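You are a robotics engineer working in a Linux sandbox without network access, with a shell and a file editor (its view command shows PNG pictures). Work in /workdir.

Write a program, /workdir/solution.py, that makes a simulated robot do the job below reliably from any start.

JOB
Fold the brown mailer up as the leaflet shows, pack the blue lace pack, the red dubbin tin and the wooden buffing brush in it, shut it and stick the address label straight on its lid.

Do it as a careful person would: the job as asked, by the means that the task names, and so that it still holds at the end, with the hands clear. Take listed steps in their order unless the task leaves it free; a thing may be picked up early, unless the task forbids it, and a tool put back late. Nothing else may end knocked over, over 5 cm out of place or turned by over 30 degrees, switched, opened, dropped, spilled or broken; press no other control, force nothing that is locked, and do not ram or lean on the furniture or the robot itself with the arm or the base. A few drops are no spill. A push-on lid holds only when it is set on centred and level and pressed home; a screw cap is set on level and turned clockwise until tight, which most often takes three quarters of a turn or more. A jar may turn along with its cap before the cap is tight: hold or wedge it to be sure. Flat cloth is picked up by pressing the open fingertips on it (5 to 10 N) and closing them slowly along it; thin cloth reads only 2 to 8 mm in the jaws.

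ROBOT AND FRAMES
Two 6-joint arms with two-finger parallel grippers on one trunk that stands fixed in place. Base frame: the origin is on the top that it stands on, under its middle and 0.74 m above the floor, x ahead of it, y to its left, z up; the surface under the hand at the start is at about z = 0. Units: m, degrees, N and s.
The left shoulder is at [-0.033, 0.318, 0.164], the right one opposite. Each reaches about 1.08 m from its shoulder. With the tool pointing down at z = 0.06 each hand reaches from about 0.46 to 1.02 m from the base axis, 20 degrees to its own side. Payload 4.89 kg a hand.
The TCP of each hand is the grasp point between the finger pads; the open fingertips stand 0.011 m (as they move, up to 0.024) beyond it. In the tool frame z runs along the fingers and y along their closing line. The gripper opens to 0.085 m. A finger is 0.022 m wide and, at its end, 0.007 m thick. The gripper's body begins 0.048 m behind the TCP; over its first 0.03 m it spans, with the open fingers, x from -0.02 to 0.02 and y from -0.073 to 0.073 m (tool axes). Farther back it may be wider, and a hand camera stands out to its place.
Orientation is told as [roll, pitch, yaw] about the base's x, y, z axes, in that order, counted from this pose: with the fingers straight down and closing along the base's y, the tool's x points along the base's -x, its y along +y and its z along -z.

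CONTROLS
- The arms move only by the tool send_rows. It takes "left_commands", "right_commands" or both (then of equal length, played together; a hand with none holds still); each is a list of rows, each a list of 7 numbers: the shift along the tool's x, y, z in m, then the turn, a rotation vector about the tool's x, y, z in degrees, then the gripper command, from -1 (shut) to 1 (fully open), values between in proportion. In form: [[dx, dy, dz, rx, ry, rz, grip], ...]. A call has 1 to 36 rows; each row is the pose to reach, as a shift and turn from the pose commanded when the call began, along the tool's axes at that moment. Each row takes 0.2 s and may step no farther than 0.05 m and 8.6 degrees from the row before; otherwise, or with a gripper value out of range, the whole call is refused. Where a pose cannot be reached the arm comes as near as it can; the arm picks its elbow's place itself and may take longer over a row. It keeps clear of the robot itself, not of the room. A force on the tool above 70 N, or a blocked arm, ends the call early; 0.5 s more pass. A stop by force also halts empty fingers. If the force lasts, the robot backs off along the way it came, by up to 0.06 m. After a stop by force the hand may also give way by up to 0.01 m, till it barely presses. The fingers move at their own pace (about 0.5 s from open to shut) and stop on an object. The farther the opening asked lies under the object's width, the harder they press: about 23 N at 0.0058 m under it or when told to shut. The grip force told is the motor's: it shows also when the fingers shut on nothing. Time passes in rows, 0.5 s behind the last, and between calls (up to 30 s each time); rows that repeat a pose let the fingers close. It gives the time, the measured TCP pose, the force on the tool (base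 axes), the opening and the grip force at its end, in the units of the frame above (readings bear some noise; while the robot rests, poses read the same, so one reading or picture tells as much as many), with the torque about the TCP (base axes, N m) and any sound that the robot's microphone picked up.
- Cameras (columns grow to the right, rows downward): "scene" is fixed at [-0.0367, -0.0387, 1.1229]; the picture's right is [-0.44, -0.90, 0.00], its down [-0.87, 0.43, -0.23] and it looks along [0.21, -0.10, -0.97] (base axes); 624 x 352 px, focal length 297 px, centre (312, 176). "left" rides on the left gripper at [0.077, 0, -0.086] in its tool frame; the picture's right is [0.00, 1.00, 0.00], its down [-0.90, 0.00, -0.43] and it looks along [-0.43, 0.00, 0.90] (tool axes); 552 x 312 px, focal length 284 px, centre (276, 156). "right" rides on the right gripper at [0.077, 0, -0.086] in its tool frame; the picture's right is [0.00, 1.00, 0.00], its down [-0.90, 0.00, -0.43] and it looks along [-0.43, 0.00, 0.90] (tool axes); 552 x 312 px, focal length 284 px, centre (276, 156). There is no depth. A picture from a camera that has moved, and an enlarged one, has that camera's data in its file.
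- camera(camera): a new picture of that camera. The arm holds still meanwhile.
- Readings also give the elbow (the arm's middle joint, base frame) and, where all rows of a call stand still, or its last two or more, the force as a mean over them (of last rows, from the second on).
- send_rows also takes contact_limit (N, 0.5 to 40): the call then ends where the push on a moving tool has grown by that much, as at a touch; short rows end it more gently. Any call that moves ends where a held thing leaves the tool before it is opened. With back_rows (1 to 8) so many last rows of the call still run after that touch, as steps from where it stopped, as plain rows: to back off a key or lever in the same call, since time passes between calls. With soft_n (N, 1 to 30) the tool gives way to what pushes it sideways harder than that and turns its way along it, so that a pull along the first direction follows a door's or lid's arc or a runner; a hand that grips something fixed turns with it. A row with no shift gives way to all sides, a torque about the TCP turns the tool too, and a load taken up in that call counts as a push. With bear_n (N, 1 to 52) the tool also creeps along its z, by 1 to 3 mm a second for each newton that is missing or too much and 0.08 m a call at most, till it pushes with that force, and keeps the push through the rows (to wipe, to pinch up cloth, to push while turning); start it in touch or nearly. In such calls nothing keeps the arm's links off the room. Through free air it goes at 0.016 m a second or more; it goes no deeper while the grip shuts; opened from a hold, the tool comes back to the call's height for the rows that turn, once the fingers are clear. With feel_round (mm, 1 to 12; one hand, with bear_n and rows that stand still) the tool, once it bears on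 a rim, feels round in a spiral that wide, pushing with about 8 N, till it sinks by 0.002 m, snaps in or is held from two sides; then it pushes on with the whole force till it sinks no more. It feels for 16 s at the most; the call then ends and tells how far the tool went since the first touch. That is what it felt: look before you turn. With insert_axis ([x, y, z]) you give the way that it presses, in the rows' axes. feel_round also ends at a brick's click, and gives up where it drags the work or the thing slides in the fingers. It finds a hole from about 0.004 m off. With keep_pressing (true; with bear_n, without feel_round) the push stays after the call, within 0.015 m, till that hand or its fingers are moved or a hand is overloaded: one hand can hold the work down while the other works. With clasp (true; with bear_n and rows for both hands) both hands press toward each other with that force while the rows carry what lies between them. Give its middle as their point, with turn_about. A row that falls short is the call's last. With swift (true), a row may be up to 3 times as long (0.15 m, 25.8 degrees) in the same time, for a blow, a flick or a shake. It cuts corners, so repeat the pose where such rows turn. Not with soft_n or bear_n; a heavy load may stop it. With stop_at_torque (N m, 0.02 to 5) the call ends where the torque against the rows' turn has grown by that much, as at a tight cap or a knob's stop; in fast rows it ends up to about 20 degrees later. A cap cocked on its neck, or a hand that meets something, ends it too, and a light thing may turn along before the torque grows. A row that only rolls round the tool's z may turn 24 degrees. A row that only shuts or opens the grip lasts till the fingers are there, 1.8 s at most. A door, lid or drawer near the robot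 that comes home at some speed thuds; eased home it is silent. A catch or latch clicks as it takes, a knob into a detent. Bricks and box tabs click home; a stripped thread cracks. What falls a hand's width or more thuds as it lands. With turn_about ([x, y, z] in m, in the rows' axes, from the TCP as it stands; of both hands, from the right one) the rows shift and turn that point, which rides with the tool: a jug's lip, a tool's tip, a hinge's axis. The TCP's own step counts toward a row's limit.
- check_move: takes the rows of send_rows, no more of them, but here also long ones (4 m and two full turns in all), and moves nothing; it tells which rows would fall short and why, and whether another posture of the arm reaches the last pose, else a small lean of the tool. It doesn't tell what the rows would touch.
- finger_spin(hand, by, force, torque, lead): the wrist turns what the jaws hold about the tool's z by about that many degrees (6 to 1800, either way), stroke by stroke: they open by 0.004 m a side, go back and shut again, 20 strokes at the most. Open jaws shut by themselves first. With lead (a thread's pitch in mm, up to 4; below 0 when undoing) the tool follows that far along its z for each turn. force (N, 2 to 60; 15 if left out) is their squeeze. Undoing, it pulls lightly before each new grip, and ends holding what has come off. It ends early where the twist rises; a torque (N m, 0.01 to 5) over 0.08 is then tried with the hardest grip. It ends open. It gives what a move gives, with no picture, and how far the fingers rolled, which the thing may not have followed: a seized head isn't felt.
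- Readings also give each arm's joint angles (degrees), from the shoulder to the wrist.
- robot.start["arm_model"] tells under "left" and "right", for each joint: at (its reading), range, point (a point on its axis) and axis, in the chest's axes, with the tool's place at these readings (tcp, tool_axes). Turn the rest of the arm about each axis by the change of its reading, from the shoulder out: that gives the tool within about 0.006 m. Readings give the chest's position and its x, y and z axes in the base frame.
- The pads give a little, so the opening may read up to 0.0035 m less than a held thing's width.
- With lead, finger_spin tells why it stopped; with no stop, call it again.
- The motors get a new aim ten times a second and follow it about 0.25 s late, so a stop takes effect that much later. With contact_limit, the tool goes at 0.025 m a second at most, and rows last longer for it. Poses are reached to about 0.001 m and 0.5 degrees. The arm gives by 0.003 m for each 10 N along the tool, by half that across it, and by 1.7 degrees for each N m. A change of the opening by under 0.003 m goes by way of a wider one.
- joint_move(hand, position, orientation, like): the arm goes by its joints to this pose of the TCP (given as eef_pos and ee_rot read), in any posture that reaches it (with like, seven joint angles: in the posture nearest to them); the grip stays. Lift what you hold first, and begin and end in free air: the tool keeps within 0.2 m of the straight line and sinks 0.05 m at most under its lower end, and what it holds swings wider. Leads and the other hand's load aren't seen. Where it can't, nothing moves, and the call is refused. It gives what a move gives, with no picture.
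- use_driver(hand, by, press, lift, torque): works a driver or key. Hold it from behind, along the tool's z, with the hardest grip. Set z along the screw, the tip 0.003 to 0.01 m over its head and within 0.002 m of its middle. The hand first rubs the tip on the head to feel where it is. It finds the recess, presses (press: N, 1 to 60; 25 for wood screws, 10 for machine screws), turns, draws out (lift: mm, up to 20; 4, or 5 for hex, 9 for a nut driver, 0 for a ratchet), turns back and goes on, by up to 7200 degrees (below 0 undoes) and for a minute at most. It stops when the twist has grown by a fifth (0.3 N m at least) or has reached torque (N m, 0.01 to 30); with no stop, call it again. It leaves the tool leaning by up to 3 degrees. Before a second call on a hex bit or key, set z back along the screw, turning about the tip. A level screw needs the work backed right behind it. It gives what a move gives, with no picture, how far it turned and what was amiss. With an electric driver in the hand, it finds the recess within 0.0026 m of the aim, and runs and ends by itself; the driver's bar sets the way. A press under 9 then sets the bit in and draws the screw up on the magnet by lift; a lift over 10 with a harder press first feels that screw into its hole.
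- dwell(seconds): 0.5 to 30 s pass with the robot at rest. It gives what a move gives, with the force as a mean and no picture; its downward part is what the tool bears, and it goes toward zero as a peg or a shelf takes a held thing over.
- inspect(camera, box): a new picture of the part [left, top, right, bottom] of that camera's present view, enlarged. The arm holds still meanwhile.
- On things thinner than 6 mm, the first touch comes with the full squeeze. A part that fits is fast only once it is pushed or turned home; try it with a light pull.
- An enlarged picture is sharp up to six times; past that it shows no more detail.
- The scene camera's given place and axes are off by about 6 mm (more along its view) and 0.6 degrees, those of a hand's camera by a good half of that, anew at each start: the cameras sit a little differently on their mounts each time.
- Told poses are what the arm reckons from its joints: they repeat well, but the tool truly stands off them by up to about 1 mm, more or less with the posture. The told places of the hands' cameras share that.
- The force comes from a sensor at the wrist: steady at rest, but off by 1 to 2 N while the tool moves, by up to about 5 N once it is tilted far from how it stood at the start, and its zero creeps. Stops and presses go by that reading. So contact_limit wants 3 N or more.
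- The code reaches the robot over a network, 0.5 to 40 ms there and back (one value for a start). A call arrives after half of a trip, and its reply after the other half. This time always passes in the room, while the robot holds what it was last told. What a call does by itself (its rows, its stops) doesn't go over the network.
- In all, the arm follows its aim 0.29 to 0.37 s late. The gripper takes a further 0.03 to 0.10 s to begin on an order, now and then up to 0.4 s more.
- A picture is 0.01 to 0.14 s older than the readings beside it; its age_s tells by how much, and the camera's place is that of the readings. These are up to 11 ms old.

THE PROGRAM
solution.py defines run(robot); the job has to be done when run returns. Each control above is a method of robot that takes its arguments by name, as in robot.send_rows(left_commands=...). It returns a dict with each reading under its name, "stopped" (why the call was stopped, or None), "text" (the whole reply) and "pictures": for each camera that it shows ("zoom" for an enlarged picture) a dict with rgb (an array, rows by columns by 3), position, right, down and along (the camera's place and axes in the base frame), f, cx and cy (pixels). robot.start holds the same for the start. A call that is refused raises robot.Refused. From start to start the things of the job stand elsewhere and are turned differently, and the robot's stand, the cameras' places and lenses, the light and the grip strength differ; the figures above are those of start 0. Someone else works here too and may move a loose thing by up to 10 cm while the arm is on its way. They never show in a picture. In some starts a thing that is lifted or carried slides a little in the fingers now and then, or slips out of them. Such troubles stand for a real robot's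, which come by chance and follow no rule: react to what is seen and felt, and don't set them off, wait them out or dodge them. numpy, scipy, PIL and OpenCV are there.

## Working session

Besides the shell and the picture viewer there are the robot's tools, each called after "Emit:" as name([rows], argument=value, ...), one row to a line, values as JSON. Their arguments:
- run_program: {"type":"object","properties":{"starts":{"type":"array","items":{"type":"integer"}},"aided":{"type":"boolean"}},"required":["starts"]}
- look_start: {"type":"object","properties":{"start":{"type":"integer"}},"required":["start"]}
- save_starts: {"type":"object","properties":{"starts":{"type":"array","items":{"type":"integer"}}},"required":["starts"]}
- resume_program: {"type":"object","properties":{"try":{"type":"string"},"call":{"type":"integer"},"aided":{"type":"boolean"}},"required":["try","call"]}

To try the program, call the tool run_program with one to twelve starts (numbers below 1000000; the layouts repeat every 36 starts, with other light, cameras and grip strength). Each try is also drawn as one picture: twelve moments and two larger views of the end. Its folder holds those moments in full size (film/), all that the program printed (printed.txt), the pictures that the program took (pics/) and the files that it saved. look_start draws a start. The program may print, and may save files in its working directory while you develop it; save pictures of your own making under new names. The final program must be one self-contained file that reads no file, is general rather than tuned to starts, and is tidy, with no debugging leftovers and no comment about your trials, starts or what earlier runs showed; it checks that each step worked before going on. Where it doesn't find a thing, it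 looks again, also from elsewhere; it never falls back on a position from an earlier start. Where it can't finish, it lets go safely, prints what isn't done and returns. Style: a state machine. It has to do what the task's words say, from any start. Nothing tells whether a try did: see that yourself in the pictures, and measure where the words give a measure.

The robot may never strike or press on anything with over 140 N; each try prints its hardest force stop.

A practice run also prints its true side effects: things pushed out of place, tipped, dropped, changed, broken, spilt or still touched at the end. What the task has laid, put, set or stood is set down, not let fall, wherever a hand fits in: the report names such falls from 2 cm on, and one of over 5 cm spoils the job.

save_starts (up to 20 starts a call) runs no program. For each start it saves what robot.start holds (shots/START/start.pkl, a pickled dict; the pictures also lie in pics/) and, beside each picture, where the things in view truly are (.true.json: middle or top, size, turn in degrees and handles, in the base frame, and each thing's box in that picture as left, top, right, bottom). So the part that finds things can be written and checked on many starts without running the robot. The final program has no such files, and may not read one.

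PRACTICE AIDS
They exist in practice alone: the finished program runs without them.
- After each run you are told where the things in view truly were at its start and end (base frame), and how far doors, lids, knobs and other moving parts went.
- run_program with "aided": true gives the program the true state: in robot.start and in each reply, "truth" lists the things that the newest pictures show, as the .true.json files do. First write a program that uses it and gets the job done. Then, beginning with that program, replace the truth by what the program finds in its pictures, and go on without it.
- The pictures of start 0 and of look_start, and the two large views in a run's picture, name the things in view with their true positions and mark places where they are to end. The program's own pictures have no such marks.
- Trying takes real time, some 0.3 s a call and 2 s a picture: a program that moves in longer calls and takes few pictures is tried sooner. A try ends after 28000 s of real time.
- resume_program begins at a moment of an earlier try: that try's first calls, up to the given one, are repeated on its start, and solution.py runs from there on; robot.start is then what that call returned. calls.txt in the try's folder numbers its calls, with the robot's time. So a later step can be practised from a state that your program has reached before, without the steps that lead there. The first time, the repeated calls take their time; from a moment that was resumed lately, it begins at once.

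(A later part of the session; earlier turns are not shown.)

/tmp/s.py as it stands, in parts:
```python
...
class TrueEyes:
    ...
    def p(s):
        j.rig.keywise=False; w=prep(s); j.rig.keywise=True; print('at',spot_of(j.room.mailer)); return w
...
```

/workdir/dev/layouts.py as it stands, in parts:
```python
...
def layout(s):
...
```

```bash
cd /workdir; cat src/d_plan.py src/e_rig.py
```

```text
# --------------------------------------------------------------------------
# Planning
# --------------------------------------------------------------------------

TIGHT, ROOMY = 6.0, 30.0  # the least clearance taken, and one beyond which more is no better
MAST = [Box(np.eye(4), (-48, -48, 0), (48, 48, 70)), Box(np.eye(4), (-95, -32, 65), (85, 32, 118)),
        Box(pose((0, 0, 100), rot(Y, -9.6)), (-22, -22, 0), (22, 22, 1000))]
CEILING = 720.0


class Room:
    """What is known of the things on the table."""

    def __init__(self):
        self.mailer, self.folds = None, {}
        self.blocks = {}  # name: Box
        self.table = [-np.inf, np.inf]  # x of its edges

    def arm_gap(self, balls, ignore=()):
        """An arm's distance from itself, the table and all that stands on it but the mailer."""
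        boxes = MAST + [box for name, box in self.blocks.items() if name not in ignore]
        heights, radii = balls[..., LINKS, 2], ARM_RADII[LINKS]
        gap = np.minimum(own_gap(balls), box_gap(boxes, balls[..., MOVING, :], ARM_RADII[MOVING]))
        gap = np.minimum(gap, np.minimum(heights - radii, CEILING - heights - radii).min(-1))
        return np.nan_to_num(gap, nan=-np.inf)

    def travel_gap(self, hand, q, gap, other, boxes, load=None):
        """The clearance of an arm on its way, with a load (balls in the tool's frame, radius)."""
        T, balls = arm_shape(hand, q, gap)
        moving, radii = balls[..., MOVING, :], ARM_RADII[MOVING]
        clear = np.minimum(self.arm_gap(balls), arms_gap(balls, other))
        clear = np.minimum(clear, np.minimum(box_gap(boxes, moving, radii), (moving[..., 2] - radii).min(-1)))
        if load is not None:
            held, radii = np.float32(apply(T, load[0])), np.full(len(load[0]), load[1])
            boxes = boxes + MAST + list(self.blocks.values())
            for each in (box_gap(boxes, held, radii), ball_gap(held, radii, other, ARM_RADII),
                         ball_gap(held, radii, balls[..., :19, :], ARM_RADII[:19]), (held[..., 2] - radii).min(-1)):
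                clear = np.minimum(clear, each)
        return clear

    def on_table(self, frames, points, margin):
        x = apply(frames, points)[..., 0]
        return ((x > self.table[0] + margin) & (x < self.table[1] - margin)).all(-1)

    def mailer_gap(self, frames, rim):
        """For the mailer at each of these frames: its clearance, and how much of
        it lies flat in the slit under the robot's feet."""
        points = np.float32(apply(frames, rim))
        feet = np.minimum(np.hypot(points[..., 0] - SHOULDER[0], np.abs(points[..., 1]) + SHOULDER[1]) - 70,
                          box_distance(MAST, points))
        gap = box_gap(self.blocks.values(), points, 0)
        raised = rim[:, 2] > 2 * CARD
        if raised.any():
            gap = np.minimum(gap, feet[..., raised].min(-1))
        steady = self.on_table(frames, rim.mean(0)[None], 45) & self.on_table(frames, np.zeros((1, 3)), 15)
        return np.where(steady, gap, -np.inf), (feet <= 5).mean(-1)


def stroke_balls(room, hand, frames, keys, boxes=(), ignore=()):
    """An arm's balls along keys, given in each of these frames, and its least clearance.
    The blocks `boxes`, given in the same frame as the keys, count for all but the gripper."""
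    balls = np.zeros((len(frames), len(keys), len(ARM), 3), np.float32)
    clear = np.full(len(frames), -np.inf)
    if not len(frames):
        return balls, clear
    q = joints(hand, frames[:, None] @ np.array([T for T, _ in keys]))
    reached = np.isfinite(q).all((1, 2)) & (np.abs(np.diff(q, axis=1)) < 100).all((1, 2))
    if reached.any():
        balls[reached] = shape = arm_shape(hand, q[reached], np.array([gap for _, gap in keys]))[1]
        local = apply(np.float32(inv(frames[reached]))[:, None], shape[..., LINKS, :])
        clear[reached] = np.minimum(room.arm_gap(shape, ignore), box_gap(boxes, local, ARM_RADII[LINKS])).min(1)
    return balls, clear


def thinned(keys):
    """The keys that differ enough from the one before to be worth checking."""
    kept = keys[:1]
    for T, gap in keys[1:]:
        if norm(apply(T, [(0, 0, 0), (80, 0, -HAND)]) - apply(kept[-1][0], [(0, 0, 0), (80, 0, -HAND)])).max() > 35:
            kept.append((T, gap))
    return kept + keys[-1:]


def cramp(clear, least):
    """The cost of a small clearance, in mm of dragging."""
    return np.where(clear >= least, 12 * np.maximum(ROOMY - np.maximum(clear, least), 0), np.inf)


class Way:
    """A step with the hands chosen for it and their strokes."""

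    def __init__(self, step, hand, work, helps):
        self.step, self.hand, self.helper, self.work, self.helps = step, hand, OTHER[hand], work, helps
        self.legs = work.legs


def rate_work(room, step, hand, work, frames, least):
    """The working arm's balls and its clearance, for the mailer at each frame."""
    balls, clear = stroke_balls(room, hand, frames, thinned(work.keys()), step.before)
    for (leg, k), boxes in step.moments.items():
        fits = clear >= least
        clear[fits] = np.minimum(clear[fits], stroke_balls(room, hand, frames[fits], [work.legs[leg][k]], boxes)[1])
    fits = clear >= least
    if work.fetch:
        fetching = stroke_balls(room, hand, np.eye(4)[None], work.fetch.keys())[0]
        local = apply(inv(frames[fits])[:, None], fetching[..., WRIST_ON, :])
        clear[fits] = np.minimum(clear[fits], box_gap(step.before, local, ARM_RADII[WRIST_ON]).min(1))
    if not step.helps:
        clear[fits] = np.minimum(clear[fits], arms_gap(balls[fits], parked_balls(OTHER[hand])).min(1))
    return balls, clear


def rate_step(room, steps, frames, least, limit=np.inf):
    """For the mailer at each frame: the cost of the best way among these steps, and that way."""
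    best, ways = np.zeros(len(frames)) + limit, [None] * len(frames)
    for step in steps:
        gaps, buried = zip(*(room.mailer_gap(frames, rim) for rim in step.rims))
        place_cost = step.cost + cramp(np.min(gaps, 0), least) / 2 + 1500 * np.max(buried, 0)
        for hand in HANDS:
            works = [work for work in step.work if hand in work.hands]
            index = np.flatnonzero((place_cost < best) & bool(works))
            floor, holds = place_cost[index], {}
            for job, (strokes, during) in step.helps.items():
                holds[job] = [stroke_balls(room, OTHER[hand], frames[index], thinned(stroke.keys()[:-2]),
                                           step.before if during else step.boxes) for stroke in strokes]
                for stroke, (_, clear) in zip(strokes, holds[job]):
                    clear[~room.on_table(frames[index], stroke.bears, 20)] = -np.inf
                floor = floor + cramp(np.max([clear for _, clear in holds[job]], 0), least)
            for work in works:
                rows = np.flatnonzero((floor + work.cost < best[index]) & room.on_table(frames[index], work.bears, 8))
                if not len(rows):
                    continue
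                balls, clear = rate_work(room, step, hand, work, frames[index[rows]], least)
                cost, picks = place_cost[index[rows]] + work.cost + cramp(clear, least), {}
                for job, (strokes, during) in step.helps.items():
                    alive = np.flatnonzero(cost < best[index[rows]])
                    near = stroke_balls(room, hand, frames[index[rows[alive]]], thinned(work.keys(during)))[0] \
                        if during else balls[alive]
                    costs = np.full((len(strokes), len(rows)), np.inf)
                    for k, (held, clear) in enumerate(holds[job]):
                        held, clear = held[rows[alive]], clear[rows[alive]]
                        fits = cramp(clear, least) + strokes[k].cost < costs[:, alive].min(0)
                        for moment in (-1, 0) if during else (-1,):
                            clear[fits] = np.minimum(clear[fits], arms_gap(near[fits], held[fits, moment, None]).min(1))
                            fits &= clear >= least
                        costs[k, alive[fits]] = cramp(clear[fits], least) + strokes[k].cost
                    cost, picks[job] = cost + costs.min(0), [strokes[k] for k in costs.argmin(0)]
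                for k in np.flatnonzero(cost < best[index[rows]]):
                    best[index[rows[k]]] = cost[k]
                    ways[index[rows[k]]] = Way(step, hand, work, {job: picks[job][k] for job in picks})
    return np.where([way is None for way in ways], np.inf, best), ways


def rate_fetch(room, hand, stroke, ignore):
    """The cost of a stroke, given in the base frame, on a thing that stays where it is."""
    balls, clear = stroke_balls(room, hand, np.eye(4)[None], stroke.keys(), ignore=ignore)
    return float(cramp(min(clear[0], arms_gap(balls, parked_balls(OTHER[hand])).min()), TIGHT)) + stroke.cost


def parked_balls(hand):
    return arm_shape(hand, joints(hand, PARKED[hand]), OPEN)[1]


def in_parts(function, frames, size=1500):
    return np.concatenate([function(frames[k:k + size]) for k in range(0, len(frames), size)], -1)


class DragMap:
    """Where the mailer can be dragged from where it lies, with which grips, at what cost."""

    CELL = np.array([20.0, 20.0, 12.0])
    WEIGHT = np.array([1.0, 1.0, 2.5])
    NEW_GRIP = 200.0

    def __init__(self, room, strokes):
        self.room, self.grips = room, list(itertools.product(HANDS, strokes))
        self.boxes = standing_boxes([room.folds])
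        here = spot_of(room.mailer)
        low, high = np.minimum(here[:2], (100, -450)) - 60, np.maximum(here[:2], (room.table[1] - 80, 450)) + 60
        first = np.append(np.floor((low - here[:2]) / self.CELL[:2]), 0).astype(int)
        shape = (*np.ceil((high - low) / self.CELL[:2]).astype(int) + 1, round(360 / self.CELL[2]))
        cells = np.indices(shape).reshape(3, -1).T
        spots = here + (cells + first) * self.CELL
        rim = mailer_rim(room.folds)
        gap, buried = in_parts(lambda f: np.array(room.mailer_gap(f, rim)), lying(*spots.T))
        start = np.ravel_multi_index(-first, shape)
        self.least = float(np.clip(gap[start] - 1, 0, 14))
        free = gap >= self.least
        free[start] = True
        start, cells, self.spots = free[:start].sum(), cells[free], spots[free]
        toll = (1 + 6 * buried + np.clip(ROOMY - gap, 0, ROOMY) / 10)[free]
        held = np.array([in_parts(lambda f: self.grip_fits(grip, f), lying(*self.spots.T)) for grip in self.grips])

        # Layer 0 of the graph is the mailer let go of; each grip has a layer above it.
        count = len(cells)
        number = np.full(np.add(shape, (1, 1, 0)), -1)
        number[tuple(cells.T)] = np.arange(count)
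        layer, cell = np.nonzero(held)
        edges = [(cell, (layer + 1) * count + cell, np.full(len(cell), self.NEW_GRIP / 2))]
        for move in list(itertools.product((-1, 0, 1), repeat=3))[:13]:
            beside = number[tuple(((cells + move) % number.shape).T)]
            layer, cell = np.nonzero(held & held[:, beside] & (beside >= 0))
            length = norm(move * self.CELL * self.WEIGHT) * (toll[cell] + toll[beside[cell]]) / 2
            edges.append(((layer + 1) * count + cell, (layer + 1) * count + beside[cell], length))
        a, b, length = map(np.concatenate, zip(*edges))
        graph = sparse.csr_matrix((length, (a, b)), ((len(self.grips) + 1) * count,) * 2)
        cost, self.before = dijkstra(graph, False, start, True)
        self.cost = cost[:count]

    def grip_fits(self, grip, frames):
        hand, stroke = grip
        balls, clear = stroke_balls(self.room, hand, frames, stroke.legs["come"][-1:], self.boxes)
        fits = (clear > 12) & self.room.on_table(frames, stroke.bears, 35)
        fits[fits] = arms_gap(balls[fits], parked_balls(OTHER[hand])).min(1) > 12
        return fits

    def hauls(self, goal):
        """The way to a cell as a list of (hand, stroke, frames of the mailer)."""
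        nodes = [goal]
        while self.before[nodes[-1]] >= 0:
            nodes.append(self.before[nodes[-1]])
        hauls = []
        for layer, group in itertools.groupby(nodes[::-1], lambda node: node // len(self.spots)):
            if layer:
                spots = self.spots[np.array(list(group)) % len(self.spots)]
                spots[:, 2] = np.unwrap(spots[:, 2], period=360)
                spots[1:-1] = (spots[:-2] + 2 * spots[1:-1] + spots[2:]) / 4
                hauls.append((*self.grips[layer - 1], lying(*spots.T)))
        return hauls


def plan_step(room, steps, grips, content=250.0):
    """Returns the hauls that bring the mailer to where one of the steps can be done,
    and the way to do it there. It stays where it is if that costs under `content`."""
    cost, ways = rate_step(room, steps, room.mailer[None], TIGHT)
    best, goal, way = cost[0], None, ways[0]
    if best < content:
        return [], way
    drags = DragMap(room, grips)
    order = np.argsort(drags.cost)[1:np.isfinite(drags.cost).sum()]
    for k in range(0, len(order), 500):
        cells = order[k:k + 500]
        if drags.cost[cells[0]] / 2 >= best:
            break
        cost, ways = rate_step(room, steps, lying(*drags.spots[cells].T), TIGHT + 4, best - drags.cost[cells] / 2)
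        cost += drags.cost[cells] / 2
        if cost.min() < best:
            best, goal, way = cost.min(), cells[cost.argmin()], ways[cost.argmin()]
    if way is None:
        raise Trouble("there is no room for the hands")
    return ([] if goal is None else drags.hauls(goal)), way


def joint_line(a, b):
    return np.linspace(a, b, int((np.abs(b - a) / (2, 2, 2, 4, 4, 7)).max()) + 2)


def find_route(gap_at, start, goal, berth):
    """Joint angles from start to goal that keep clear, by two trees grown toward each other."""
    ends = np.array([start, goal])
    end_gaps = gap_at(ends)
    scale = np.array([1, 1, 1, 0.6, 0.6, 0.25])

    def clear_part(a, b):
        line = joint_line(a, b)
        wanted = np.minimum((end_gaps - 2 + berth / 44 * norm((line[:, None] - ends) * scale)).min(1), berth)
        return line[:np.argmin(np.append(gap_at(line) >= wanted, False))]

    def joined(a, b):
        return len(clear_part(a, b)) == len(joint_line(a, b))

    def grow(tree, target):
        branch = min(tree, key=lambda each: norm((each[-1] - target) * scale))
        part = clear_part(branch[-1], target)
        if len(part) > 1:
            tree.append(branch + [part[-1]])
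        return len(part) > 1

    chance = np.random.default_rng(0)
    trees = [[start]], [[goal]]
    for attempt in range(500):
        if joined(trees[0][-1][-1], trees[1][-1][-1]):
            break
        spread = min(10 + attempt / 2, 50) * chance.normal(size=6)
        target = np.clip(start + chance.uniform() * (goal - start) + spread - (0, 10, 5, 0, 0, 0), *JOINT_RANGE.T)
        if grow(trees[attempt % 2], target):
            grow(trees[1 - attempt % 2], trees[attempt % 2][-1][-1])
    else:
        if berth < 10:
            raise Trouble("the arm finds no clear way")
        return find_route(gap_at, start, goal, berth / 2)
    corners = trees[0][-1] + trees[1][-1][::-1]
    route = np.vstack([joint_line(a, b) for a, b in zip(corners, corners[1:])])
    for _ in range(60 * (len(corners) > 2)):
        i, j = np.sort(chance.integers(len(route), size=2))
        if joined(route[i], route[j]):
            route = np.vstack([route[:i], joint_line(route[i], route[j]), route[j + 1:]])
    return route


# --------------------------------------------------------------------------
# Moving the hands
# --------------------------------------------------------------------------

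GIVE = 0.3  # mm that the arm yields for each newton along the tool


class Rig:
    """The robot, moved through keys (pose, finger gap) in the base frame."""

    def __init__(self, robot, room):
        self.robot, self.room, self.reading = robot, room, robot.start
        self.aim = {hand: self.at(hand) for hand in HANDS}
        self.gap = {hand: min(self.opening(hand), OPEN) for hand in HANDS}
        self.heard = ""

    def at(self, hand):
        axes = Rotation.from_euler("xyz", self.reading[f"{hand}_ee_rot"], degrees=True).as_matrix() @ DOWN
        return pose(1000 * np.array(self.reading[f"{hand}_eef_pos"]), axes)

    def opening(self, hand):
        return 1000 * self.reading[f"{hand}_finger_gap"]

    def force(self, hand):
        return np.array(self.reading[f"{hand}_contact_force"])

    def balls(self, hand):
        return arm_shape(hand, joints(hand, self.aim[hand]), self.gap[hand])[1]

    def send(self, rows, **options):
        """Plays rows {hand: keys}. Returns whether an asked-for touch ended them."""
        done = 0
        while done < max(map(len, rows.values())):
            commands = {f"{hand}_commands": self.commands(hand, keys[done:done + 36]) for hand, keys in rows.items()}
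            self.reading = self.robot.send_rows(**commands, **options)
            self.heard += self.reading.get("heard", "")
            stopped = self.reading["stopped"] or next(
                (text for name, text in self.reading.items() if "out of reach" in name), None)
            if not stopped:
                done += 36
                continue
            idle = {hand: [(self.aim[hand], self.gap[hand])] for hand in HANDS if hand not in rows}
            self.aim.update({hand: self.at(hand) for hand in HANDS})
            if "as was asked" in stopped:
                return True
            if "left the tool" not in stopped:
                raise Trouble(f"the arm stopped: {stopped}")
            # Card that springs off the fingers ends a call too: go on from there.
            if any(norm(keys[0][0][:3, 3] - self.aim[hand][:3, 3]) > 2 for hand, keys in idle.items()):
                self.move(idle, 60)
            done += int(re.search(r"\d+|$", stopped)[0] or 36) - 1
            rest = {hand: keys[min(done, len(keys) - 1):] for hand, keys in rows.items()}
            self.gap.update({hand: keys[0][1] for hand, keys in rest.items()})
            return self.move(rest, 245, **options)
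        return False

    def commands(self, hand, keys):
        start, rows = self.aim[hand], []
        for T, gap in keys:
            if abs(gap - self.gap[hand]) > 3.2 or gap == 0:
                self.gap[hand] = gap
            row = (*(inv(start) @ T)[:3, 3] / 1000, *turn_between(start, T), 2 * self.gap[hand] / OPEN - 1)
            rows.append([float(value) for value in row])
            self.aim[hand] = T
        return rows

    def move(self, ways, speed=100.0, settle=0, **options):
        """Moves the hands together through their keys {hand: keys}, at up to speed mm/s."""
        rows = {hand: [(self.aim[hand], self.gap[hand])] for hand in ways}
        for keys in zip(*ways.values()):
            pairs = [(rows[hand][-1], end) for hand, end in zip(ways, keys)]
            need = max(max(norm(B[:3, 3] - A[:3, 3]) / (0.2 * speed), norm(turn_between(A, B)) / 8.2)
                       for (A, _), (B, _) in pairs)
            count = max(1, int(np.ceil(need - 1e-6)))
            for hand, ((A, a), (B, b)) in zip(ways, pairs):
                rows[hand] += [(blend(A, B, u), a + u * (b - a)) for u in np.arange(1, count + 1) / count]
        return self.send({hand: keys[1:] + keys[-1:] * settle for hand, keys in rows.items()}, **options)

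    def nudge(self, hand, shift, speed=30.0, **options):
        return self.move({hand: [(shifted(self.aim[hand], shift), self.gap[hand])]}, speed, **options)

    def fingers(self, hand, gap):
        self.move({hand: [(self.aim[hand], gap)]}, settle=1)

    def dwell(self, seconds):
        self.reading = self.robot.dwell(seconds=seconds)

    def travel(self, hand, goal, gap, load=None):
        """Takes a hand through free air to a pose."""
        other, wider = self.balls(OTHER[hand]), max(gap, self.gap[hand])
        start, end = joints(hand, self.aim[hand]), joints(hand, goal)
        if np.isnan([start, end]).any():
            raise Trouble("a pose is out of reach")
        if arms_gap(arm_shape(hand, end, gap)[1], other) < -5:
            raise Trouble("the other arm is in the way")
        boxes = [] if self.room.mailer is None else mailer_boxes(self.room.mailer, [self.room.folds])
        route = find_route(lambda q: self.room.travel_gap(hand, q, wider, other, boxes, load), start, end, 22)
        poses = arm_shape(hand, route, gap)[0]
        kept = [0]
        for k in range(1, len(poses) - 1):
            A, B = poses[kept[-1]], poses[k + 1]
            if norm(B[:3, 3] - A[:3, 3]) > 96 or norm(turn_between(A, B)) > 16.4 or \
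                    np.abs(route[k + 1] - route[kept[-1]])[:5].max() > 14:
                kept.append(k)
        self.move({hand: [(poses[k], gap) for k in kept[1:]] + [(goal, gap)]}, 240)

    def park(self, hand):
        if not np.allclose(self.aim[hand], PARKED[hand], atol=0.01):
            self.travel(hand, PARKED[hand], self.gap[hand])

    def press(self, hand, on, force):
        """Presses the fingertips down with about this force on what is expected at the key `on`."""
        free = self.force(hand)[2]
        self.move({hand: [(shifted(on[0], -GIVE * force * Z), on[1])]}, 30, settle=1)
        for _ in range(3):
            missing = force - (self.force(hand)[2] - free)
            if abs(missing) < 1.5 + 0.15 * force:
                return
            self.nudge(hand, -GIVE * missing * Z, settle=1)
        raise Trouble("the fingers do not bear where they should")
```

```bash
cd /workdir; cat src/g_job.py; cat dev/fake.py dev/diag.py
```

```text
# --------------------------------------------------------------------------
# The job
# --------------------------------------------------------------------------

class Job:
    def __init__(self, robot):
        self.room = Room()
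        self.rig = Rig(robot, self.room)
        self.eyes = Eyes(self.rig, self.room)

    def placed(self, keys):
        return [(self.room.mailer @ T, gap) for T, gap in keys]

    def play(self, hand, keys, speed=80.0, **options):
        return self.rig.move({hand: self.placed(keys)}, speed, **options)

    def arrive(self, hand, stroke, load=None):
        self.rig.travel(hand, *self.placed(stroke.legs["come"])[0], load)

    def take_hold(self, hand, stroke, force=25.0):
        self.arrive(hand, stroke)
        self.play(hand, stroke.legs["come"][1:])
        if "on" in stroke.legs:
            self.rig.press(hand, self.placed(stroke.legs["on"])[0], force)
        else:
            self.rig.fingers(hand, 0)

    def let_go(self, hand, stroke):
        if "on" not in stroke.legs:
            self.rig.fingers(hand, stroke.legs["leave"][0][1])
        self.play(hand, stroke.legs["leave"], 150)

    def grips(self):
        folds = self.room.folds
        if "lid" in folds:
            return [stroke for camera in (0, 90) for stroke in presses(0, 0, camera, z=78)]
        strokes = front_pinches([(-60, 0), (60, 0)]) if "front wall" in folds else []
        spots = [(222 * s, 0, 0) for side, s in SIDES.items() if f"{side} outer wall" not in folds]
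        spots += [(0, y, 90) for name, y in (("front wall", -95), ("back wall", 97), ("back wall", 285))
                  if name not in folds]
        return strokes + [stroke for spot in spots for stroke in presses(*spot)]

    def drag(self, hand, stroke, frames):
        self.rig.park(OTHER[hand])
        self.take_hold(hand, stroke, 12)
        held = inv(frames[0]) @ self.rig.aim[hand]
        self.rig.move({hand: [(frame @ held, self.rig.gap[hand]) for frame in frames[1:]]}, 90)
        self.room.mailer = frames[-1] @ inv(frames[0]) @ self.room.mailer
        self.let_go(hand, stroke)

    def prepare(self, steps):
        """Brings the mailer to where one of the steps can be done; returns the way to do it."""
        for attempt in range(4):
            self.eyes.find_mailer()
            hauls, way = plan_step(self.room, steps, self.grips(), 1e9 if attempt else 400)
            if not hauls:
                return way
            for haul in hauls:
                self.drag(*haul)
        raise Trouble("the mailer does not come to where there is room")

    def begin(self, steps, job="hold", force=25.0):
        way = self.prepare(steps)
        self.rig.park(way.hand)
        self.take_hold(way.helper, way.helps[job], force)
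        self.eyes.find_mailer()
        self.arrive(way.hand, way.work)
        return way

    def end(self, way, job="hold"):
        self.room.folds.update(way.step.result)
        self.rig.park(way.hand)
        self.let_go(way.helper, way.helps[job])

    def front_wall(self):
        rig, way = self.rig, self.begin(front_wall_steps(self.room.folds), force=30)
        hand, legs = way.hand, way.legs
        self.play(hand, legs["come"][1:])
        on = self.placed(legs["on"])[0]
        rig.press(hand, on, 5)
        level = (rig.at(hand)[2, 3] - on[0][2, 3]) * Z
        for name, speed in (("lift", 12), ("fold", 50), ("leave", 100)):
            rig.move({hand: [(shifted(T, level), gap) for T, gap in self.placed(legs[name])]}, speed)
            if name == "fold":
                rig.dwell(4)
        self.end(way)

    def lift_lid(self):
        way = self.begin(lid_lifting_steps(self.room.folds), "tip")
        hand, helper, legs, tip = way.hand, way.helper, way.legs, way.helps["tip"]
        self.play(helper, tip.legs["tip"], 30)
        self.play(hand, legs["come"][1:] + legs["rest"])
        self.play(helper, tip.legs["shut"], 30)
        self.let_go(helper, tip)
        self.take_hold(helper, way.helps["floor"])
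        self.play(hand, legs["lift"], 125)
        self.rig.dwell(2)
        self.play(hand, legs["leave"], 150)
        self.end(way, "floor")

    def back_wall(self):
        way = self.begin(back_wall_steps(self.room.folds))
        self.play(way.hand, way.legs["come"][1:] + way.legs["fold"], 120)
        self.rig.dwell(4)
        self.play(way.hand, way.legs["leave"], 150)
        self.end(way)

    def side(self):
        folds = self.room.folds
        way = self.begin([step for side in SIDES if f"{side} inner wall" not in folds for step in side_steps(folds, side)])
        hand, helper, legs, hold = way.hand, way.helper, way.legs, way.helps["hold"]
        if "ears" in legs:
            self.play(hand, legs["ears"], 125)
        if "roll" in legs:
            self.play(hand, legs["stand"] + legs["beside"], 130)
            self.play(helper, hold.legs["tip"], 30)
            self.play(hand, legs["under"], 125)
            self.play(helper, hold.legs["shut"], 30)
            self.play(hand, legs["lift"], 125)
            self.play(hand, legs["roll"], 40, settle=2)
            self.play(hand, legs["sink"], 40)
            self.latch(hand, way.work)
        else:
            self.play(hand, legs["leave"], 150)
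        self.end(way)

    def latch(self, hand, stroke):
        """The fingers bring the tabs over their slots, and the palm presses them home."""
        rig = self.rig
        rig.heard = ""
        astride = self.placed(stroke.legs["leave"])[0][0]
        for gap in (8.0, 7.0, 6.0):
            rig.fingers(hand, gap)
            rig.nudge(hand, -22 * Z, 20, settle=6)
            rig.move({hand: [(rig.at(hand), gap)]})
            rig.fingers(hand, 14)
            rig.move({hand: [(astride, 14)]})
            if "click" in rig.heard:
                break
        rig.fingers(hand, 35)
        self.play(hand, stroke.legs["leave"], 150)
        if "click" not in rig.heard:
            raise Trouble("the tabs did not click")

    def wing(self):
        folds = self.room.folds
        way = self.begin([step for side in SIDES if f"{side} lid wing" not in folds for step in wing_steps(folds, side)])
        self.play(way.hand, way.legs["fold"], 70)
        self.rig.dwell(4)
        self.play(way.hand, way.legs["leave"], 100)
        self.end(way)

    def shut(self):
        rig, way = self.rig, self.begin(shutting_steps(self.room.folds))
        hand, legs = way.hand, way.legs
        self.play(hand, legs["take"], 120)
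        rig.fingers(hand, 0)
        self.play(hand, legs["crease"], 40)
        rig.dwell(2)
        self.play(hand, legs["ease"], 60)
        rig.fingers(hand, 30)
        for name, speed in (("over", 120), ("guide", 45), ("close", 40)):
            self.play(hand, legs[name], speed)
        rig.dwell(4)
        self.play(hand, legs["leave"], 100)
        self.end(way)

    def pack(self, name):
        rig, room = self.rig, self.room
        place = self.eyes.find_goods(name)
        picks = [stroke.changed(place) for stroke in goods_picks(name)]
        fetches = [min(((pick, hand, rate_fetch(room, hand, pick, ("board",))) for pick in picks),
                       key=lambda fetch: fetch[2]) for hand in HANDS]
        way = self.prepare(packing_steps(room.folds, name, fetches))
        hand, legs, pick = way.hand, way.legs, way.work.fetch.legs
        rig.park(way.helper)
        rig.travel(hand, *pick["come"][0])
        rig.move({hand: pick["come"][1:]}, 80)
        rig.fingers(hand, 0)
        rig.move({hand: pick["lift"]}, 80)
        width, length, height = GOODS[name]
        load = apply(inv(goods_grip(name)), [(0, y, height / 2) for y in np.linspace(-1, 1, 3) * (length - width) / 2]), 28
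        self.arrive(hand, way.work, load)
        self.play(hand, legs["come"][1:], 70)
        self.play(hand, legs["down"], 25, contact_limit=8)
        rig.fingers(hand, width + 7)
        self.play(hand, legs["leave"][1:], 80)

    def label(self):
        rig, room = self.rig, self.room
        place = self.eyes.find_label()
        steps = []
        for side in (1, -1):
            options = []
            for hand, aside, camera in itertools.product(HANDS, (0, 30, -25, 60), (90, -90)):
                peels = [label_peel(aside, camera, bend).on_side(side).changed(place) for bend in (12, 35)]
                options += [(rate_fetch(room, hand, peel, ("label", "feeder")), hand, peel, aside, camera) for peel in peels]
            options = sorted(options, key=lambda option: option[0])[:6]
            for turn in (0, 180):
                goal = lying(*LABEL_AT[:2], turn, LABEL_AT[2])
                lays = [label_lay(aside, camera).on_side(side).changed(goal).after(peel, hand, cost)
                        for cost, hand, peel, aside, camera in options]
                steps.append(Step(room.folds, lays, {END: {}}, 4 * turn, hold=(label_holds(side, goal), ("free", "leave"))))
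        way = self.prepare(steps)
        hand, helper, legs, peel = way.hand, way.helper, way.legs, way.work.fetch.legs
        rig.park(helper)
        rig.travel(hand, *peel["come"][0])
        rig.move({hand: peel["come"][1:]}, 60)
        rig.fingers(hand, 0)
        rig.move({hand: peel["peel"]}, 30)
        rig.move({hand: peel["leave"]}, 80)
        load = apply(inv(peel["come"][-1][0]) @ place, [(x, y, -10) for x in (-25, 25) for y in (-22, 22)]), 38
        self.arrive(hand, way.work, load)
        self.play(hand, legs["lay"], 45, settle=2)
        self.take_hold(helper, way.helps["hold"], 15)
        self.play(hand, legs["free"], 15)
        self.play(hand, legs["leave"], 25)
        self.end(way)

    def smooth(self):
        rig, way = self.rig, self.prepare(smoothing_steps(self.room.folds))
        rig.park(way.helper)
        self.arrive(way.hand, way.work)
        for T, gap in self.placed(way.legs["dabs"]):
            rig.move({way.hand: [(shifted(T, 14 * Z), gap)]}, 60, settle=2)
            rig.press(way.hand, (T, gap), 12)
            rig.move({way.hand: [(shifted(T, 14 * Z), gap)]})
        self.play(way.hand, way.legs["leave"])
import sys,pickle,time
import lib
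from lib import *
from layouts import layout
class Fake:
    Refused=ValueError
    def __init__(s,n): s.start=pickle.load(open('/workdir/shots/%d/start.pkl'%n,'rb')); s.t=0
class FRig(Rig):
    def at(s,h): return s.aim[h] if hasattr(s,'aim') else Rig.at(s,h)
    def send(s,rows,**o):
        s.robot.t+=0.5+0.2*max(map(len,rows.values()))
        for h,k in rows.items():
            if k: s.aim[h],s.gap[h]=k[-1]
    def dwell(s,t): s.robot.t+=t
    heard=property(lambda s:'click',lambda s,v:0)
    def press(s,h,on,f): s.move({h:[on]})
    def force(s,h): s.f=getattr(s,'f',0)+2; return -s.f*s.room.mailer[:3,1]
class FEyes(TrueEyes):
    def find_mailer(s,*a,**k):
        if s.room.mailer is None: TrueEyes.find_mailer(s)
lib.Rig,lib.Eyes=FRig,FEyes
def one(n):
    T,edge=layout(n); TRUE.clear(); TRUE.update(T); R=Fake(n); j=Job(R); j.room.table=edge; out='%d:'%n; t0=time.time()
    drag=j.drag
    def d(h,s,f):
        nonlocal out; drag(h,s,f); out+=' %s>%s'%(h[0],str(spot_of(j.room.mailer).round().astype(int).tolist()).replace(' ',''))
    j.drag=d
    for name,*a in STEPS:
        if name=='side' and all(s+' inner wall' in j.room.folds for s in SIDES): continue
        try: getattr(j,name)(*a); out+=' '+name[:2].upper()
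        except Trouble as e: out+=' FAIL %s %s %s'%(name,a,e); break
    return out+' sim %.0f cpu %.0f'%(R.t,time.time()-t0)
STEPS=[('front_wall',),('lift_lid',),('back_wall',)]+[('side',)]*4+[('pack',n) for n in GOODS]+[('wing',),('wing',),('shut',),('label',),('smooth',)]
if __name__=='__main__':
    from multiprocessing import Pool
    for o in Pool(2).imap(one,[int(a) for a in sys.argv[1:]] or range(36)): print(o,flush=True)
import sys,time
from lib import *
from layouts import layout
def make(n,spot=None,folds={}):
    T,edge=layout(n); TRUE.clear(); TRUE.update(T); room=Room(); fill_room(room); room.table=edge
    room.mailer=true_pose('brown mailer') if spot is None else lying(*spot); room.folds=dict(folds); return room
def grips(room):
    j=Job.__new__(Job); j.room=room; return j.grips()
def draw(room,sets,name=None,S=0.42):
    im=np.full((int(1100*S),int(1500*S),3),255,np.uint8); P=lambda p:(np.stack([750-np.asarray(p)[...,1],700-np.asarray(p)[...,0]],-1)*S).astype(np.int32)
    for e in room.table: cv2.line(im,tuple(P((e,750)).tolist()),tuple(P((e,-750)).tolist()),(0,0,0))
    for b in list(room.blocks.values())+MAST[:2]: cv2.polylines(im,[cv2.convexHull(P(b.corners()))],True,(90,90,90))
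    for s in (1,-1): cv2.circle(im,tuple(P((60,420*s)).tolist()),int(66*S),(90,90,90))
    for b in mailer_boxes(room.mailer,[room.folds]): cv2.polylines(im,[cv2.convexHull(P(b.corners()))],True,(60,130,200))
    for spots,col in sets:
        for x,y,a in spots: cv2.line(im,tuple(P((x,y)).tolist()),tuple(P((x+10*cos(a),y+10*sin(a))).tolist()),col)
    if name: cv2.putText(im,name,(5,20),0,0.6,(0,0,0))
    return im
def why(room,steps,spots):
    F=lying(*spots.T)
    for step in steps:
        before=standing_boxes([room.folds])
        ok=np.min([room.mailer_gap(F,f)[0] for f in step.shapes.values()],0)>10
        print(' cells',len(F),'place',ok.sum())
        for work in step.work:
            for hand in work.hands:
                o=ok&room.on_table(F,work.bears,8); G=F[o]
                c={leg:stroke_balls(room,hand,G,thinned(k),before)[1]>10 for leg,k in work.legs.items() if k}
                print('  ',hand,o.sum(),{l:int(v.sum()) for l,v in c.items()},'all',np.all(list(c.values()),0).sum())
def why2(room,steps,spots):
    F=lying(*spots.T)
    for step in steps:
        c,_=rate_step(room,[Step(step.work,step.shapes,x=([Stroke()],None))][:0] or [Step(step.work,step.shapes)],F,10); print(' alone',np.isfinite(c).sum(),end=' ')
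        for job,h in step.helps.items():
            c,w=rate_step(room,[Step(step.work,step.shapes,**{job:h})],F,10); o=np.isfinite(c); print(job,o.sum(),sorted(set(wrap(spots[o,2]).round().astype(int).tolist())),end='; ')
        print()
```

```bash
cd /workdir; cat dev/aid.py dev/layouts.py dev/build.sh dev/t_head.py dev/t_label.py dev/ed.py; ls runs | tail -5; nproc; free -g
```

```text
# ---- development only
import time
np.set_printoptions(precision=1, suppress=True, linewidth=200)
TRUE = {}
SHORT = lambda n: ''.join(w[0] for w in n.split())


class Spy:
    """Passes calls on, and keeps the truth."""
    def __init__(self, robot):
        self.robot, self.start, self.Refused, self.calls, self.log = robot, robot.start, robot.Refused, 0, None
        self.note(robot.start)

    def note(self, r):
        self.fresh = {t['name'].replace('brown mailer ', ''): t for t in (r.get('truth') or [])}
        TRUE.update(self.fresh)
        return r

    def __getattr__(self, name):
        def call(**kw):
            r = self.note(getattr(self.robot, name)(**kw)); self.calls += 1
            if self.log and name == 'send_rows': self.log(r, [h for h in HANDS if h + '_commands' in kw])
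            return r
        return call


def true_pose(name, z=0):
    t = TRUE[name]
    return lying(t['centre'][0] * 1000, t['centre'][1] * 1000, t['yaw'], z)


def fill_room(room):
    if 'label feeder' in TRUE:
        room.blocks['feeder'] = Box(true_pose('label feeder'), (-60, -52, 0), (60, 59, 75))
        room.blocks['label'] = Box(true_pose('label feeder'), (-50, -83, 68), (50, 9, 76))
    if 'mailer leaflet' in TRUE:
        room.blocks['leaflet'] = Box(true_pose('mailer leaflet') @ pose((0, -96, 0), rot(X, -25)), (-210, 0, -80), (210, 170, 297))
    if 'goods board' in TRUE:
        room.blocks['board'] = Box(true_pose('goods board'), (-70, -135, 0), (70, 135, 29))


class TrueEyes:
    def __init__(self, rig, room):
        self.rig, self.room = rig, room
        fill_room(room)

    def find_mailer(self, *a, **k):
        self.room.mailer = true_pose('brown mailer')

    def find_goods(self, n):
        full = NAMES[n]
        if full in TRUE: return true_pose(full, 9) @ lying(0, 0, 90)
        return true_pose('goods board', 9) @ lying(0, 90 * (list(NAMES).index(n) - 1), 90)

    def find_label(self):
        return true_pose('label feeder', 75.3) @ pose((0, -36.3, 0))


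NAMES = {'lace pack': 'blue lace pack', 'dubbin tin': 'red dubbin tin', 'buffing brush': 'wooden buffing brush'}


def watch(job, spy):
    last = {}
    def log(r, hands, tag=''):
        old, job.rig.reading = job.rig.reading, r
        M = job.room.mailer
        import sys
        f = sys._getframe(); names = []
        while f: names.append(f.f_code.co_name); f = f.f_back
        if 'travel' in names: hands = []
        s = ' STOP' if r['stopped'] else ''
        if len(hands) == 1 and norm(job.rig.force(OTHER[hands[0]]) - last.get('F', 0)) > 4:
            last['F'] = job.rig.force(OTHER[hands[0]]); s += ' oF%s' % str((last['F'] @ M[:3, :3]).round().astype(int).tolist()).replace(' ', '')
        for h in hands:
            tip = apply(inv(M) @ job.rig.at(h), (0, 0, finger_length(job.rig.opening(h))))
            s += ' %s%s F%s g%.0f' % (h[0], str(tip.round().astype(int).tolist()).replace(' ', ''), str((job.rig.force(h) @ M[:3, :3]).round().astype(int).tolist()).replace(' ', ''), job.rig.opening(h))
        for n, t in sorted(spy.fresh.items()):
            if 'now' in t and abs(t['now'] - last.get(n, 0)) > 1.5:
                s += ' %s=%.0f' % (SHORT(n), t['now']); last[n] = t['now']
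        if 'brown mailer' in spy.fresh:
            e = np.append(spot_of(inv(M) @ true_pose('brown mailer')), TRUE['brown mailer']['tilt'])
            if np.abs(e - last.get('M', 0)).max() > 1.2: s += ' dM%s' % str(e.round().astype(int).tolist()).replace(' ', ''); last['M'] = e
        if 0: s += ' Z ' + ' '.join('%s%.0f' % (SHORT(n), 1000 * t['centre'][2]) for n, t in spy.fresh.items() if n in PANELS and 'ear' not in n)
        for k in r:
            if 'sound' in k or 'hear' in k: s += ' SOUND %s %s' % (k, r[k])
        if s: print('#%d t%.0f%s' % (spy.calls, r['clock'], s))
        job.rig.reading = old
    spy.log = log


def keywise(rig, below=61):
    """Plays slow moves key by key, so that each is logged."""
    move = rig.move
    def each(ways, speed=100.0, **kw):
        if speed >= below or not rig.keywise: return move(ways, speed, **kw)
        for keys in zip(*ways.values()):
            if move({h: [k] for h, k in zip(ways, keys)}, speed, **kw): return True
    rig.move, rig.keywise = each, True
import json,glob
# (feeder, leaflet, board) read off the pictures where the saved truth lacks them; table edges
FEED={4:(75,175,-100),8:(86,-151,88),10:(140,165,-82),13:(140,130,-95),14:(150,-90,100),18:(110,175,-70),19:(110,165,-65),21:(160,200,-85),22:(140,165,-92),24:(125,60,-92),25:(125,175,-70),28:(130,185,-80),30:(115,200,-118),32:(85,-150,92),34:(130,215,-65),35:(110,-150,85)}
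BOARD={0:(150,-680,90),24:(130,-740,60),11:(190,190,15),18:(330,-640,-40)}
EDGE={1:395,2:420,3:385,5:385,7:410,8:350,9:410,11:400,12:400,14:400,15:390,16:385,17:385,20:390,29:430,31:390,32:395,33:380,35:380}
def layout(s):
    T={}
    for f in glob.glob('/workdir/shots/%d/pics/*.true.json'%s):
        for v in json.load(open(f)).values():
            if isinstance(v,list):
                for t in v: T[t['name'].replace('brown mailer ','')]=t
    def put(n,v): T.setdefault(n,dict(centre=[v[0]/1000,v[1]/1000,0],yaw=v[2]))
    if s in FEED: put('label feeder',FEED[s])
    if s in BOARD: put('goods board',BOARD[s])
    if s in EDGE: put('mailer leaflet',(EDGE[s]-670,-250 if s==11 else 300,90))
    return T,([EDGE[s]-790,EDGE[s]] if s in EDGE else [-100,660])
#!/bin/bash
# build.sh            -> clean solution.py ; build.sh - < test.py -> with dev aids and the test's run()
cd /workdir; cat src/*.py dev/aid.py > dev/lib.py
if [ $# -eq 0 ]; then cat src/*.py > solution.py; else cat dev/lib.py "$@" > solution.py; fi
Eyes=TrueEyes
def setup(robot,folds,below=121):
    spy=Spy(robot); TRUE.setdefault('mailer leaflet',dict(centre=[-0.275,0.3],yaw=90))
    TRUE.setdefault('label feeder',dict(centre=[0.184,-0.106],yaw=124)); TRUE.setdefault('goods board',dict(centre=[0.188,0.709],yaw=-106))
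    j=Job(spy); j.room.table=[-395,395]; j.eyes.find_mailer(); watch(j,spy); keywise(j.rig,below)
    j.room.folds.update(folds); j.rig.keywise=False
    prep=j.prepare
    def p(s):
        j.rig.keywise=False; w=prep(s); j.rig.keywise=True; print('at',spot_of(j.room.mailer)); return w
    j.prepare=p
    return j,spy
def zoom(j,spy,h,p,w=50):
    c=spy.camera(camera=h)['pictures'][h]; d=apply(j.room.mailer,p)/1000-np.array(c['position']); z=d@c['along']
    u,v=c['cx']+c['f']*(d@c['right'])/z,c['cy']+c['f']*(d@c['down'])/z
    u=np.clip(u,w,552-w); v=np.clip(v,.56*w,312-.56*w)
    spy.inspect(camera=h,box=[int(u-w),int(v-.56*w),int(u+w),int(v+.56*w)])
def label_setup(robot):
    j,spy=setup(robot,{},below=1); rig=j.rig; spy.log=None
    L=true_pose('address label',75.3)
    pl=lambda ks:[(L@T,g) for T,g in ks]
    def tell(pic=False,tag=''):
        t=TRUE['address label']; f=TRUE['label feeder']
        print(spy.calls,tag,apply(inv(L)@rig.at('right'),(0,0,24.2)),rig.force('right')@L[:3,:3],'g%.1f'%rig.opening('right'),apply(inv(L),1000*np.array(t['centre'])),t['tilt'],t['foot_top_z'],'fd',apply(inv(L),1000*np.array(f['centre']))[1:],f.get('tilt'),rig.heard)
        if pic: spy.camera(camera='right')
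    return j,spy,rig,L,pl,tell
def fits(hand,L,make):
    for cam in (90,-90):
        ks=make(cam)
        if np.isfinite(joints(hand,np.array([L@T for T,_ in ks]))).all(): return cam
def sub(f,a,b):
    f='/workdir/'+f; s=open(f).read(); assert s.count(a)>=1,(f,a); open(f,'w').write(s.replace(a,b))
def swap(f,start,end,new):
    f='/workdir/'+f; s=open(f).read(); i=s.index(start); j=s.index(end,i+1) if end else len(s); open(f,'w').write(s[:i]+new+s[j:])
058_start1
059_start1
060_start1
061_start1
062_start1
2
               total        used        free      shared  buff/cache   available
Mem:               3           0           3           0           0           3
Swap:              0           0           0
```

```bash
cd /workdir; python - <<'E'
import sys; sys.path.insert(0,'dev')
from layouts import layout
import numpy as np
for n in range(36):
    T,edge=layout(n)
    def f(k):
        t=T[k]; p=t.get('middle',t.get('top'))
        return '%s(%d,%d,%d)'%(k.split()[-1][:4],p[0]*1000,p[1]*1000,t.get('turn',t.get('yaw',0)) if not isinstance(t.get('turn'),list) else t['turn'][-1])
    if n==0: print(T)
    try: print(n,np.round(edge),' '.join(f(k) for k in T if any(w in k for w in ('brown mailer','feeder','board','leaflet')) and ':' not in k))
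    except Exception as e: print(n,e)
E
```

```text
{'brown mailer': {'name': 'brown mailer', 'centre': [0.133, -0.193, 0.002], 'size': [0.206, 0.118, 0.003], 'yaw': -74.0, 'tilt': 0, 'foot_top_z': [0.0, 0.003]}, 'blue lace pack': {'name': 'blue lace pack', 'centre': [0.301, -0.579, 0.018], 'size': [0.09, 0.042, 0.017], 'yaw': -65.0, 'tilt': 0, 'foot_top_z': [0.009, 0.026]}, 'inside': {'name': 'brown mailer inside', 'top': [0.137, -0.192, 0.003], 'size': [0.162, 0.091], 'yaw': -74.0}, 'red dubbin tin': {'name': 'red dubbin tin', 'centre': [0.382, -0.539, 0.018], 'size': [0.053, 0.053, 0.018], 'yaw': -69.0, 'tilt': 0, 'foot_top_z': [0.009, 0.027]}, 'wooden buffing brush': {'name': 'wooden buffing brush', 'centre': [0.458, -0.491, 0.019], 'size': [0.1, 0.034, 0.019], 'yaw': -58.0, 'tilt': 0, 'foot_top_z': [0.009, 0.028], 'box': [0, 121, 7, 133]}, 'address label': {'name': 'address label', 'centre': [0.124, 0.176, 0.075], 'size': [0.1, 0.092, 0.0], 'yaw': -111.0, 'tilt': 0, 'foot_top_z': [0.074, 0.076]}, 'tuck flap': {'name': 'brown mailer tuck flap', 'centre': [0.407, -0.115, 0.002], 'handles': [[0.433, -0.107, 0.002]], 'moves': 'turns', 'axis': [0.28, -0.96, 0.0], 'pivot': [0.374, -0.124, 0.002], 'now': -0.0, 'shut_open': [90.0, 0.0], 'box': [169, 59, 299, 136]}, 'mailer leaflet': {'name': 'mailer leaflet', 'centre': [0.588, -0.175, 0.133], 'size': [0.42, 0.193, 0.265], 'yaw': -88.0, 'tilt': 0, 'foot_top_z': [0.0, 0.265], 'box': [0, 151, 362, 312]}, 'lid': {'name': 'brown mailer lid', 'centre': [0.319, -0.14, 0.002], 'moves': 'turns', 'axis': [0.28, -0.96, 0.0], 'pivot': [0.264, -0.156, 0.002], 'now': -0.0, 'shut_open': [90.0, 0.0], 'box': [125, 0, 295, 95]}, 'left lid wing': {'name': 'brown mailer left lid wing', 'centre': [0.285, -0.024, 0.002], 'handles': [[0.287, 0.009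, 0.002]], 'moves': 'turns', 'axis': [0.96, 0.28, 0.0], 'pivot': [0.292, -0.052, 0.002], 'now': 0.0, 'shut_open': [90.0, 0.0], 'box': [280, 0, 341, 52]}, 'back wall': {'name': 'brown mailer back wall', 'centre': [0.227, -0.167, 0.002], 'moves': 'turns', 'axis': [0.28, -0.96, 0.0], 'pivot': [0.19, -0.177, 0.002], 'now': -0.0, 'shut_open': [90.0, 0.0], 'box': [116, 0, 138, 8]}, 'left back ear': {'name': 'brown mailer left back ear', 'centre': [0.19, -0.045, 0.002], 'handles': [[0.181, -0.027, 0.002]], 'moves': 'turns', 'axis': [0.96, 0.28, 0.0], 'pivot': [0.2, -0.07, 0.002], 'now': 0.0, 'shut_open': [90.0, 0.0]}, 'right lid wing': {'name': 'brown mailer right lid wing', 'centre': [0.352, -0.256, 0.002], 'handles': [[0.37, -0.283, 0.002]], 'moves': 'turns', 'axis': [-0.96, -0.28, 0.0], 'pivot': [0.343, -0.229, 0.002], 'now': 0.0, 'shut_open': [90.0, 0.0], 'box': [98, 8, 163, 90]}, 'right back ear': {'name': 'brown mailer right back ear', 'centre': [0.26, -0.289, 0.002], 'handles': [[0.262, -0.309, 0.002]], 'moves': 'turns', 'axis': [-0.96, -0.28, 0.0], 'pivot': [0.255, -0.262, 0.002], 'now': 0.0, 'shut_open': [90.0, 0.0], 'box': [69, 0, 118, 11]}, 'label feeder': {'name': 'label feeder', 'centre': [0.158, 0.163, 0.038], 'size': [0.12, 0.118, 0.075], 'yaw': -111.0, 'tilt': 0, 'foot_top_z': [0.0, 0.075]}, 'left outer wall': {'name': 'brown mailer left outer wall', 'centre': [0.094, -0.057, 0.002], 'moves': 'turns', 'axis': [0.96, 0.28, 0.0], 'pivot': [0.104, -0.094, 0.002], 'now': -0.0, 'shut_open': [90.0, 0.0]}, 'goods board': {'centre': [0.15, -0.68, 0], 'yaw': 90}}
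0 'NoneType' object is not subscriptable
1 'NoneType' object is not subscriptable
2 'NoneType' object is not subscriptable
3 'NoneType' object is not subscriptable
4 'NoneType' object is not subscriptable
5 'NoneType' object is not subscriptable
6 'NoneType' object is not subscriptable
7 'NoneType' object is not subscriptable
8 'NoneType' object is not subscriptable
9 'NoneType' object is not subscriptable
10 'NoneType' object is not subscriptable
11 'NoneType' object is not subscriptable
12 'NoneType' object is not subscriptable
13 'NoneType' object is not subscriptable
14 'NoneType' object is not subscriptable
15 'NoneType' object is not subscriptable
16 'NoneType' object is not subscriptable
17 'NoneType' object is not subscriptable
18 'NoneType' object is not subscriptable
19 'NoneType' object is not subscriptable
20 'NoneType' object is not subscriptable
21 'NoneType' object is not subscriptable
22 'NoneType' object is not subscriptable
23 'NoneType' object is not subscriptable
24 'NoneType' object is not subscriptable
25 'NoneType' object is not subscriptable
26 'NoneType' object is not subscriptable
27 'NoneType' object is not subscriptable
28 'NoneType' object is not subscriptable
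29 'NoneType' object is not subscriptable
30 'NoneType' object is not subscriptable
31 'NoneType' object is not subscriptable
32 'NoneType' object is not subscriptable
33 'NoneType' object is not subscriptable
34 'NoneType' object is not subscriptable
35 'NoneType' object is not subscriptable
```

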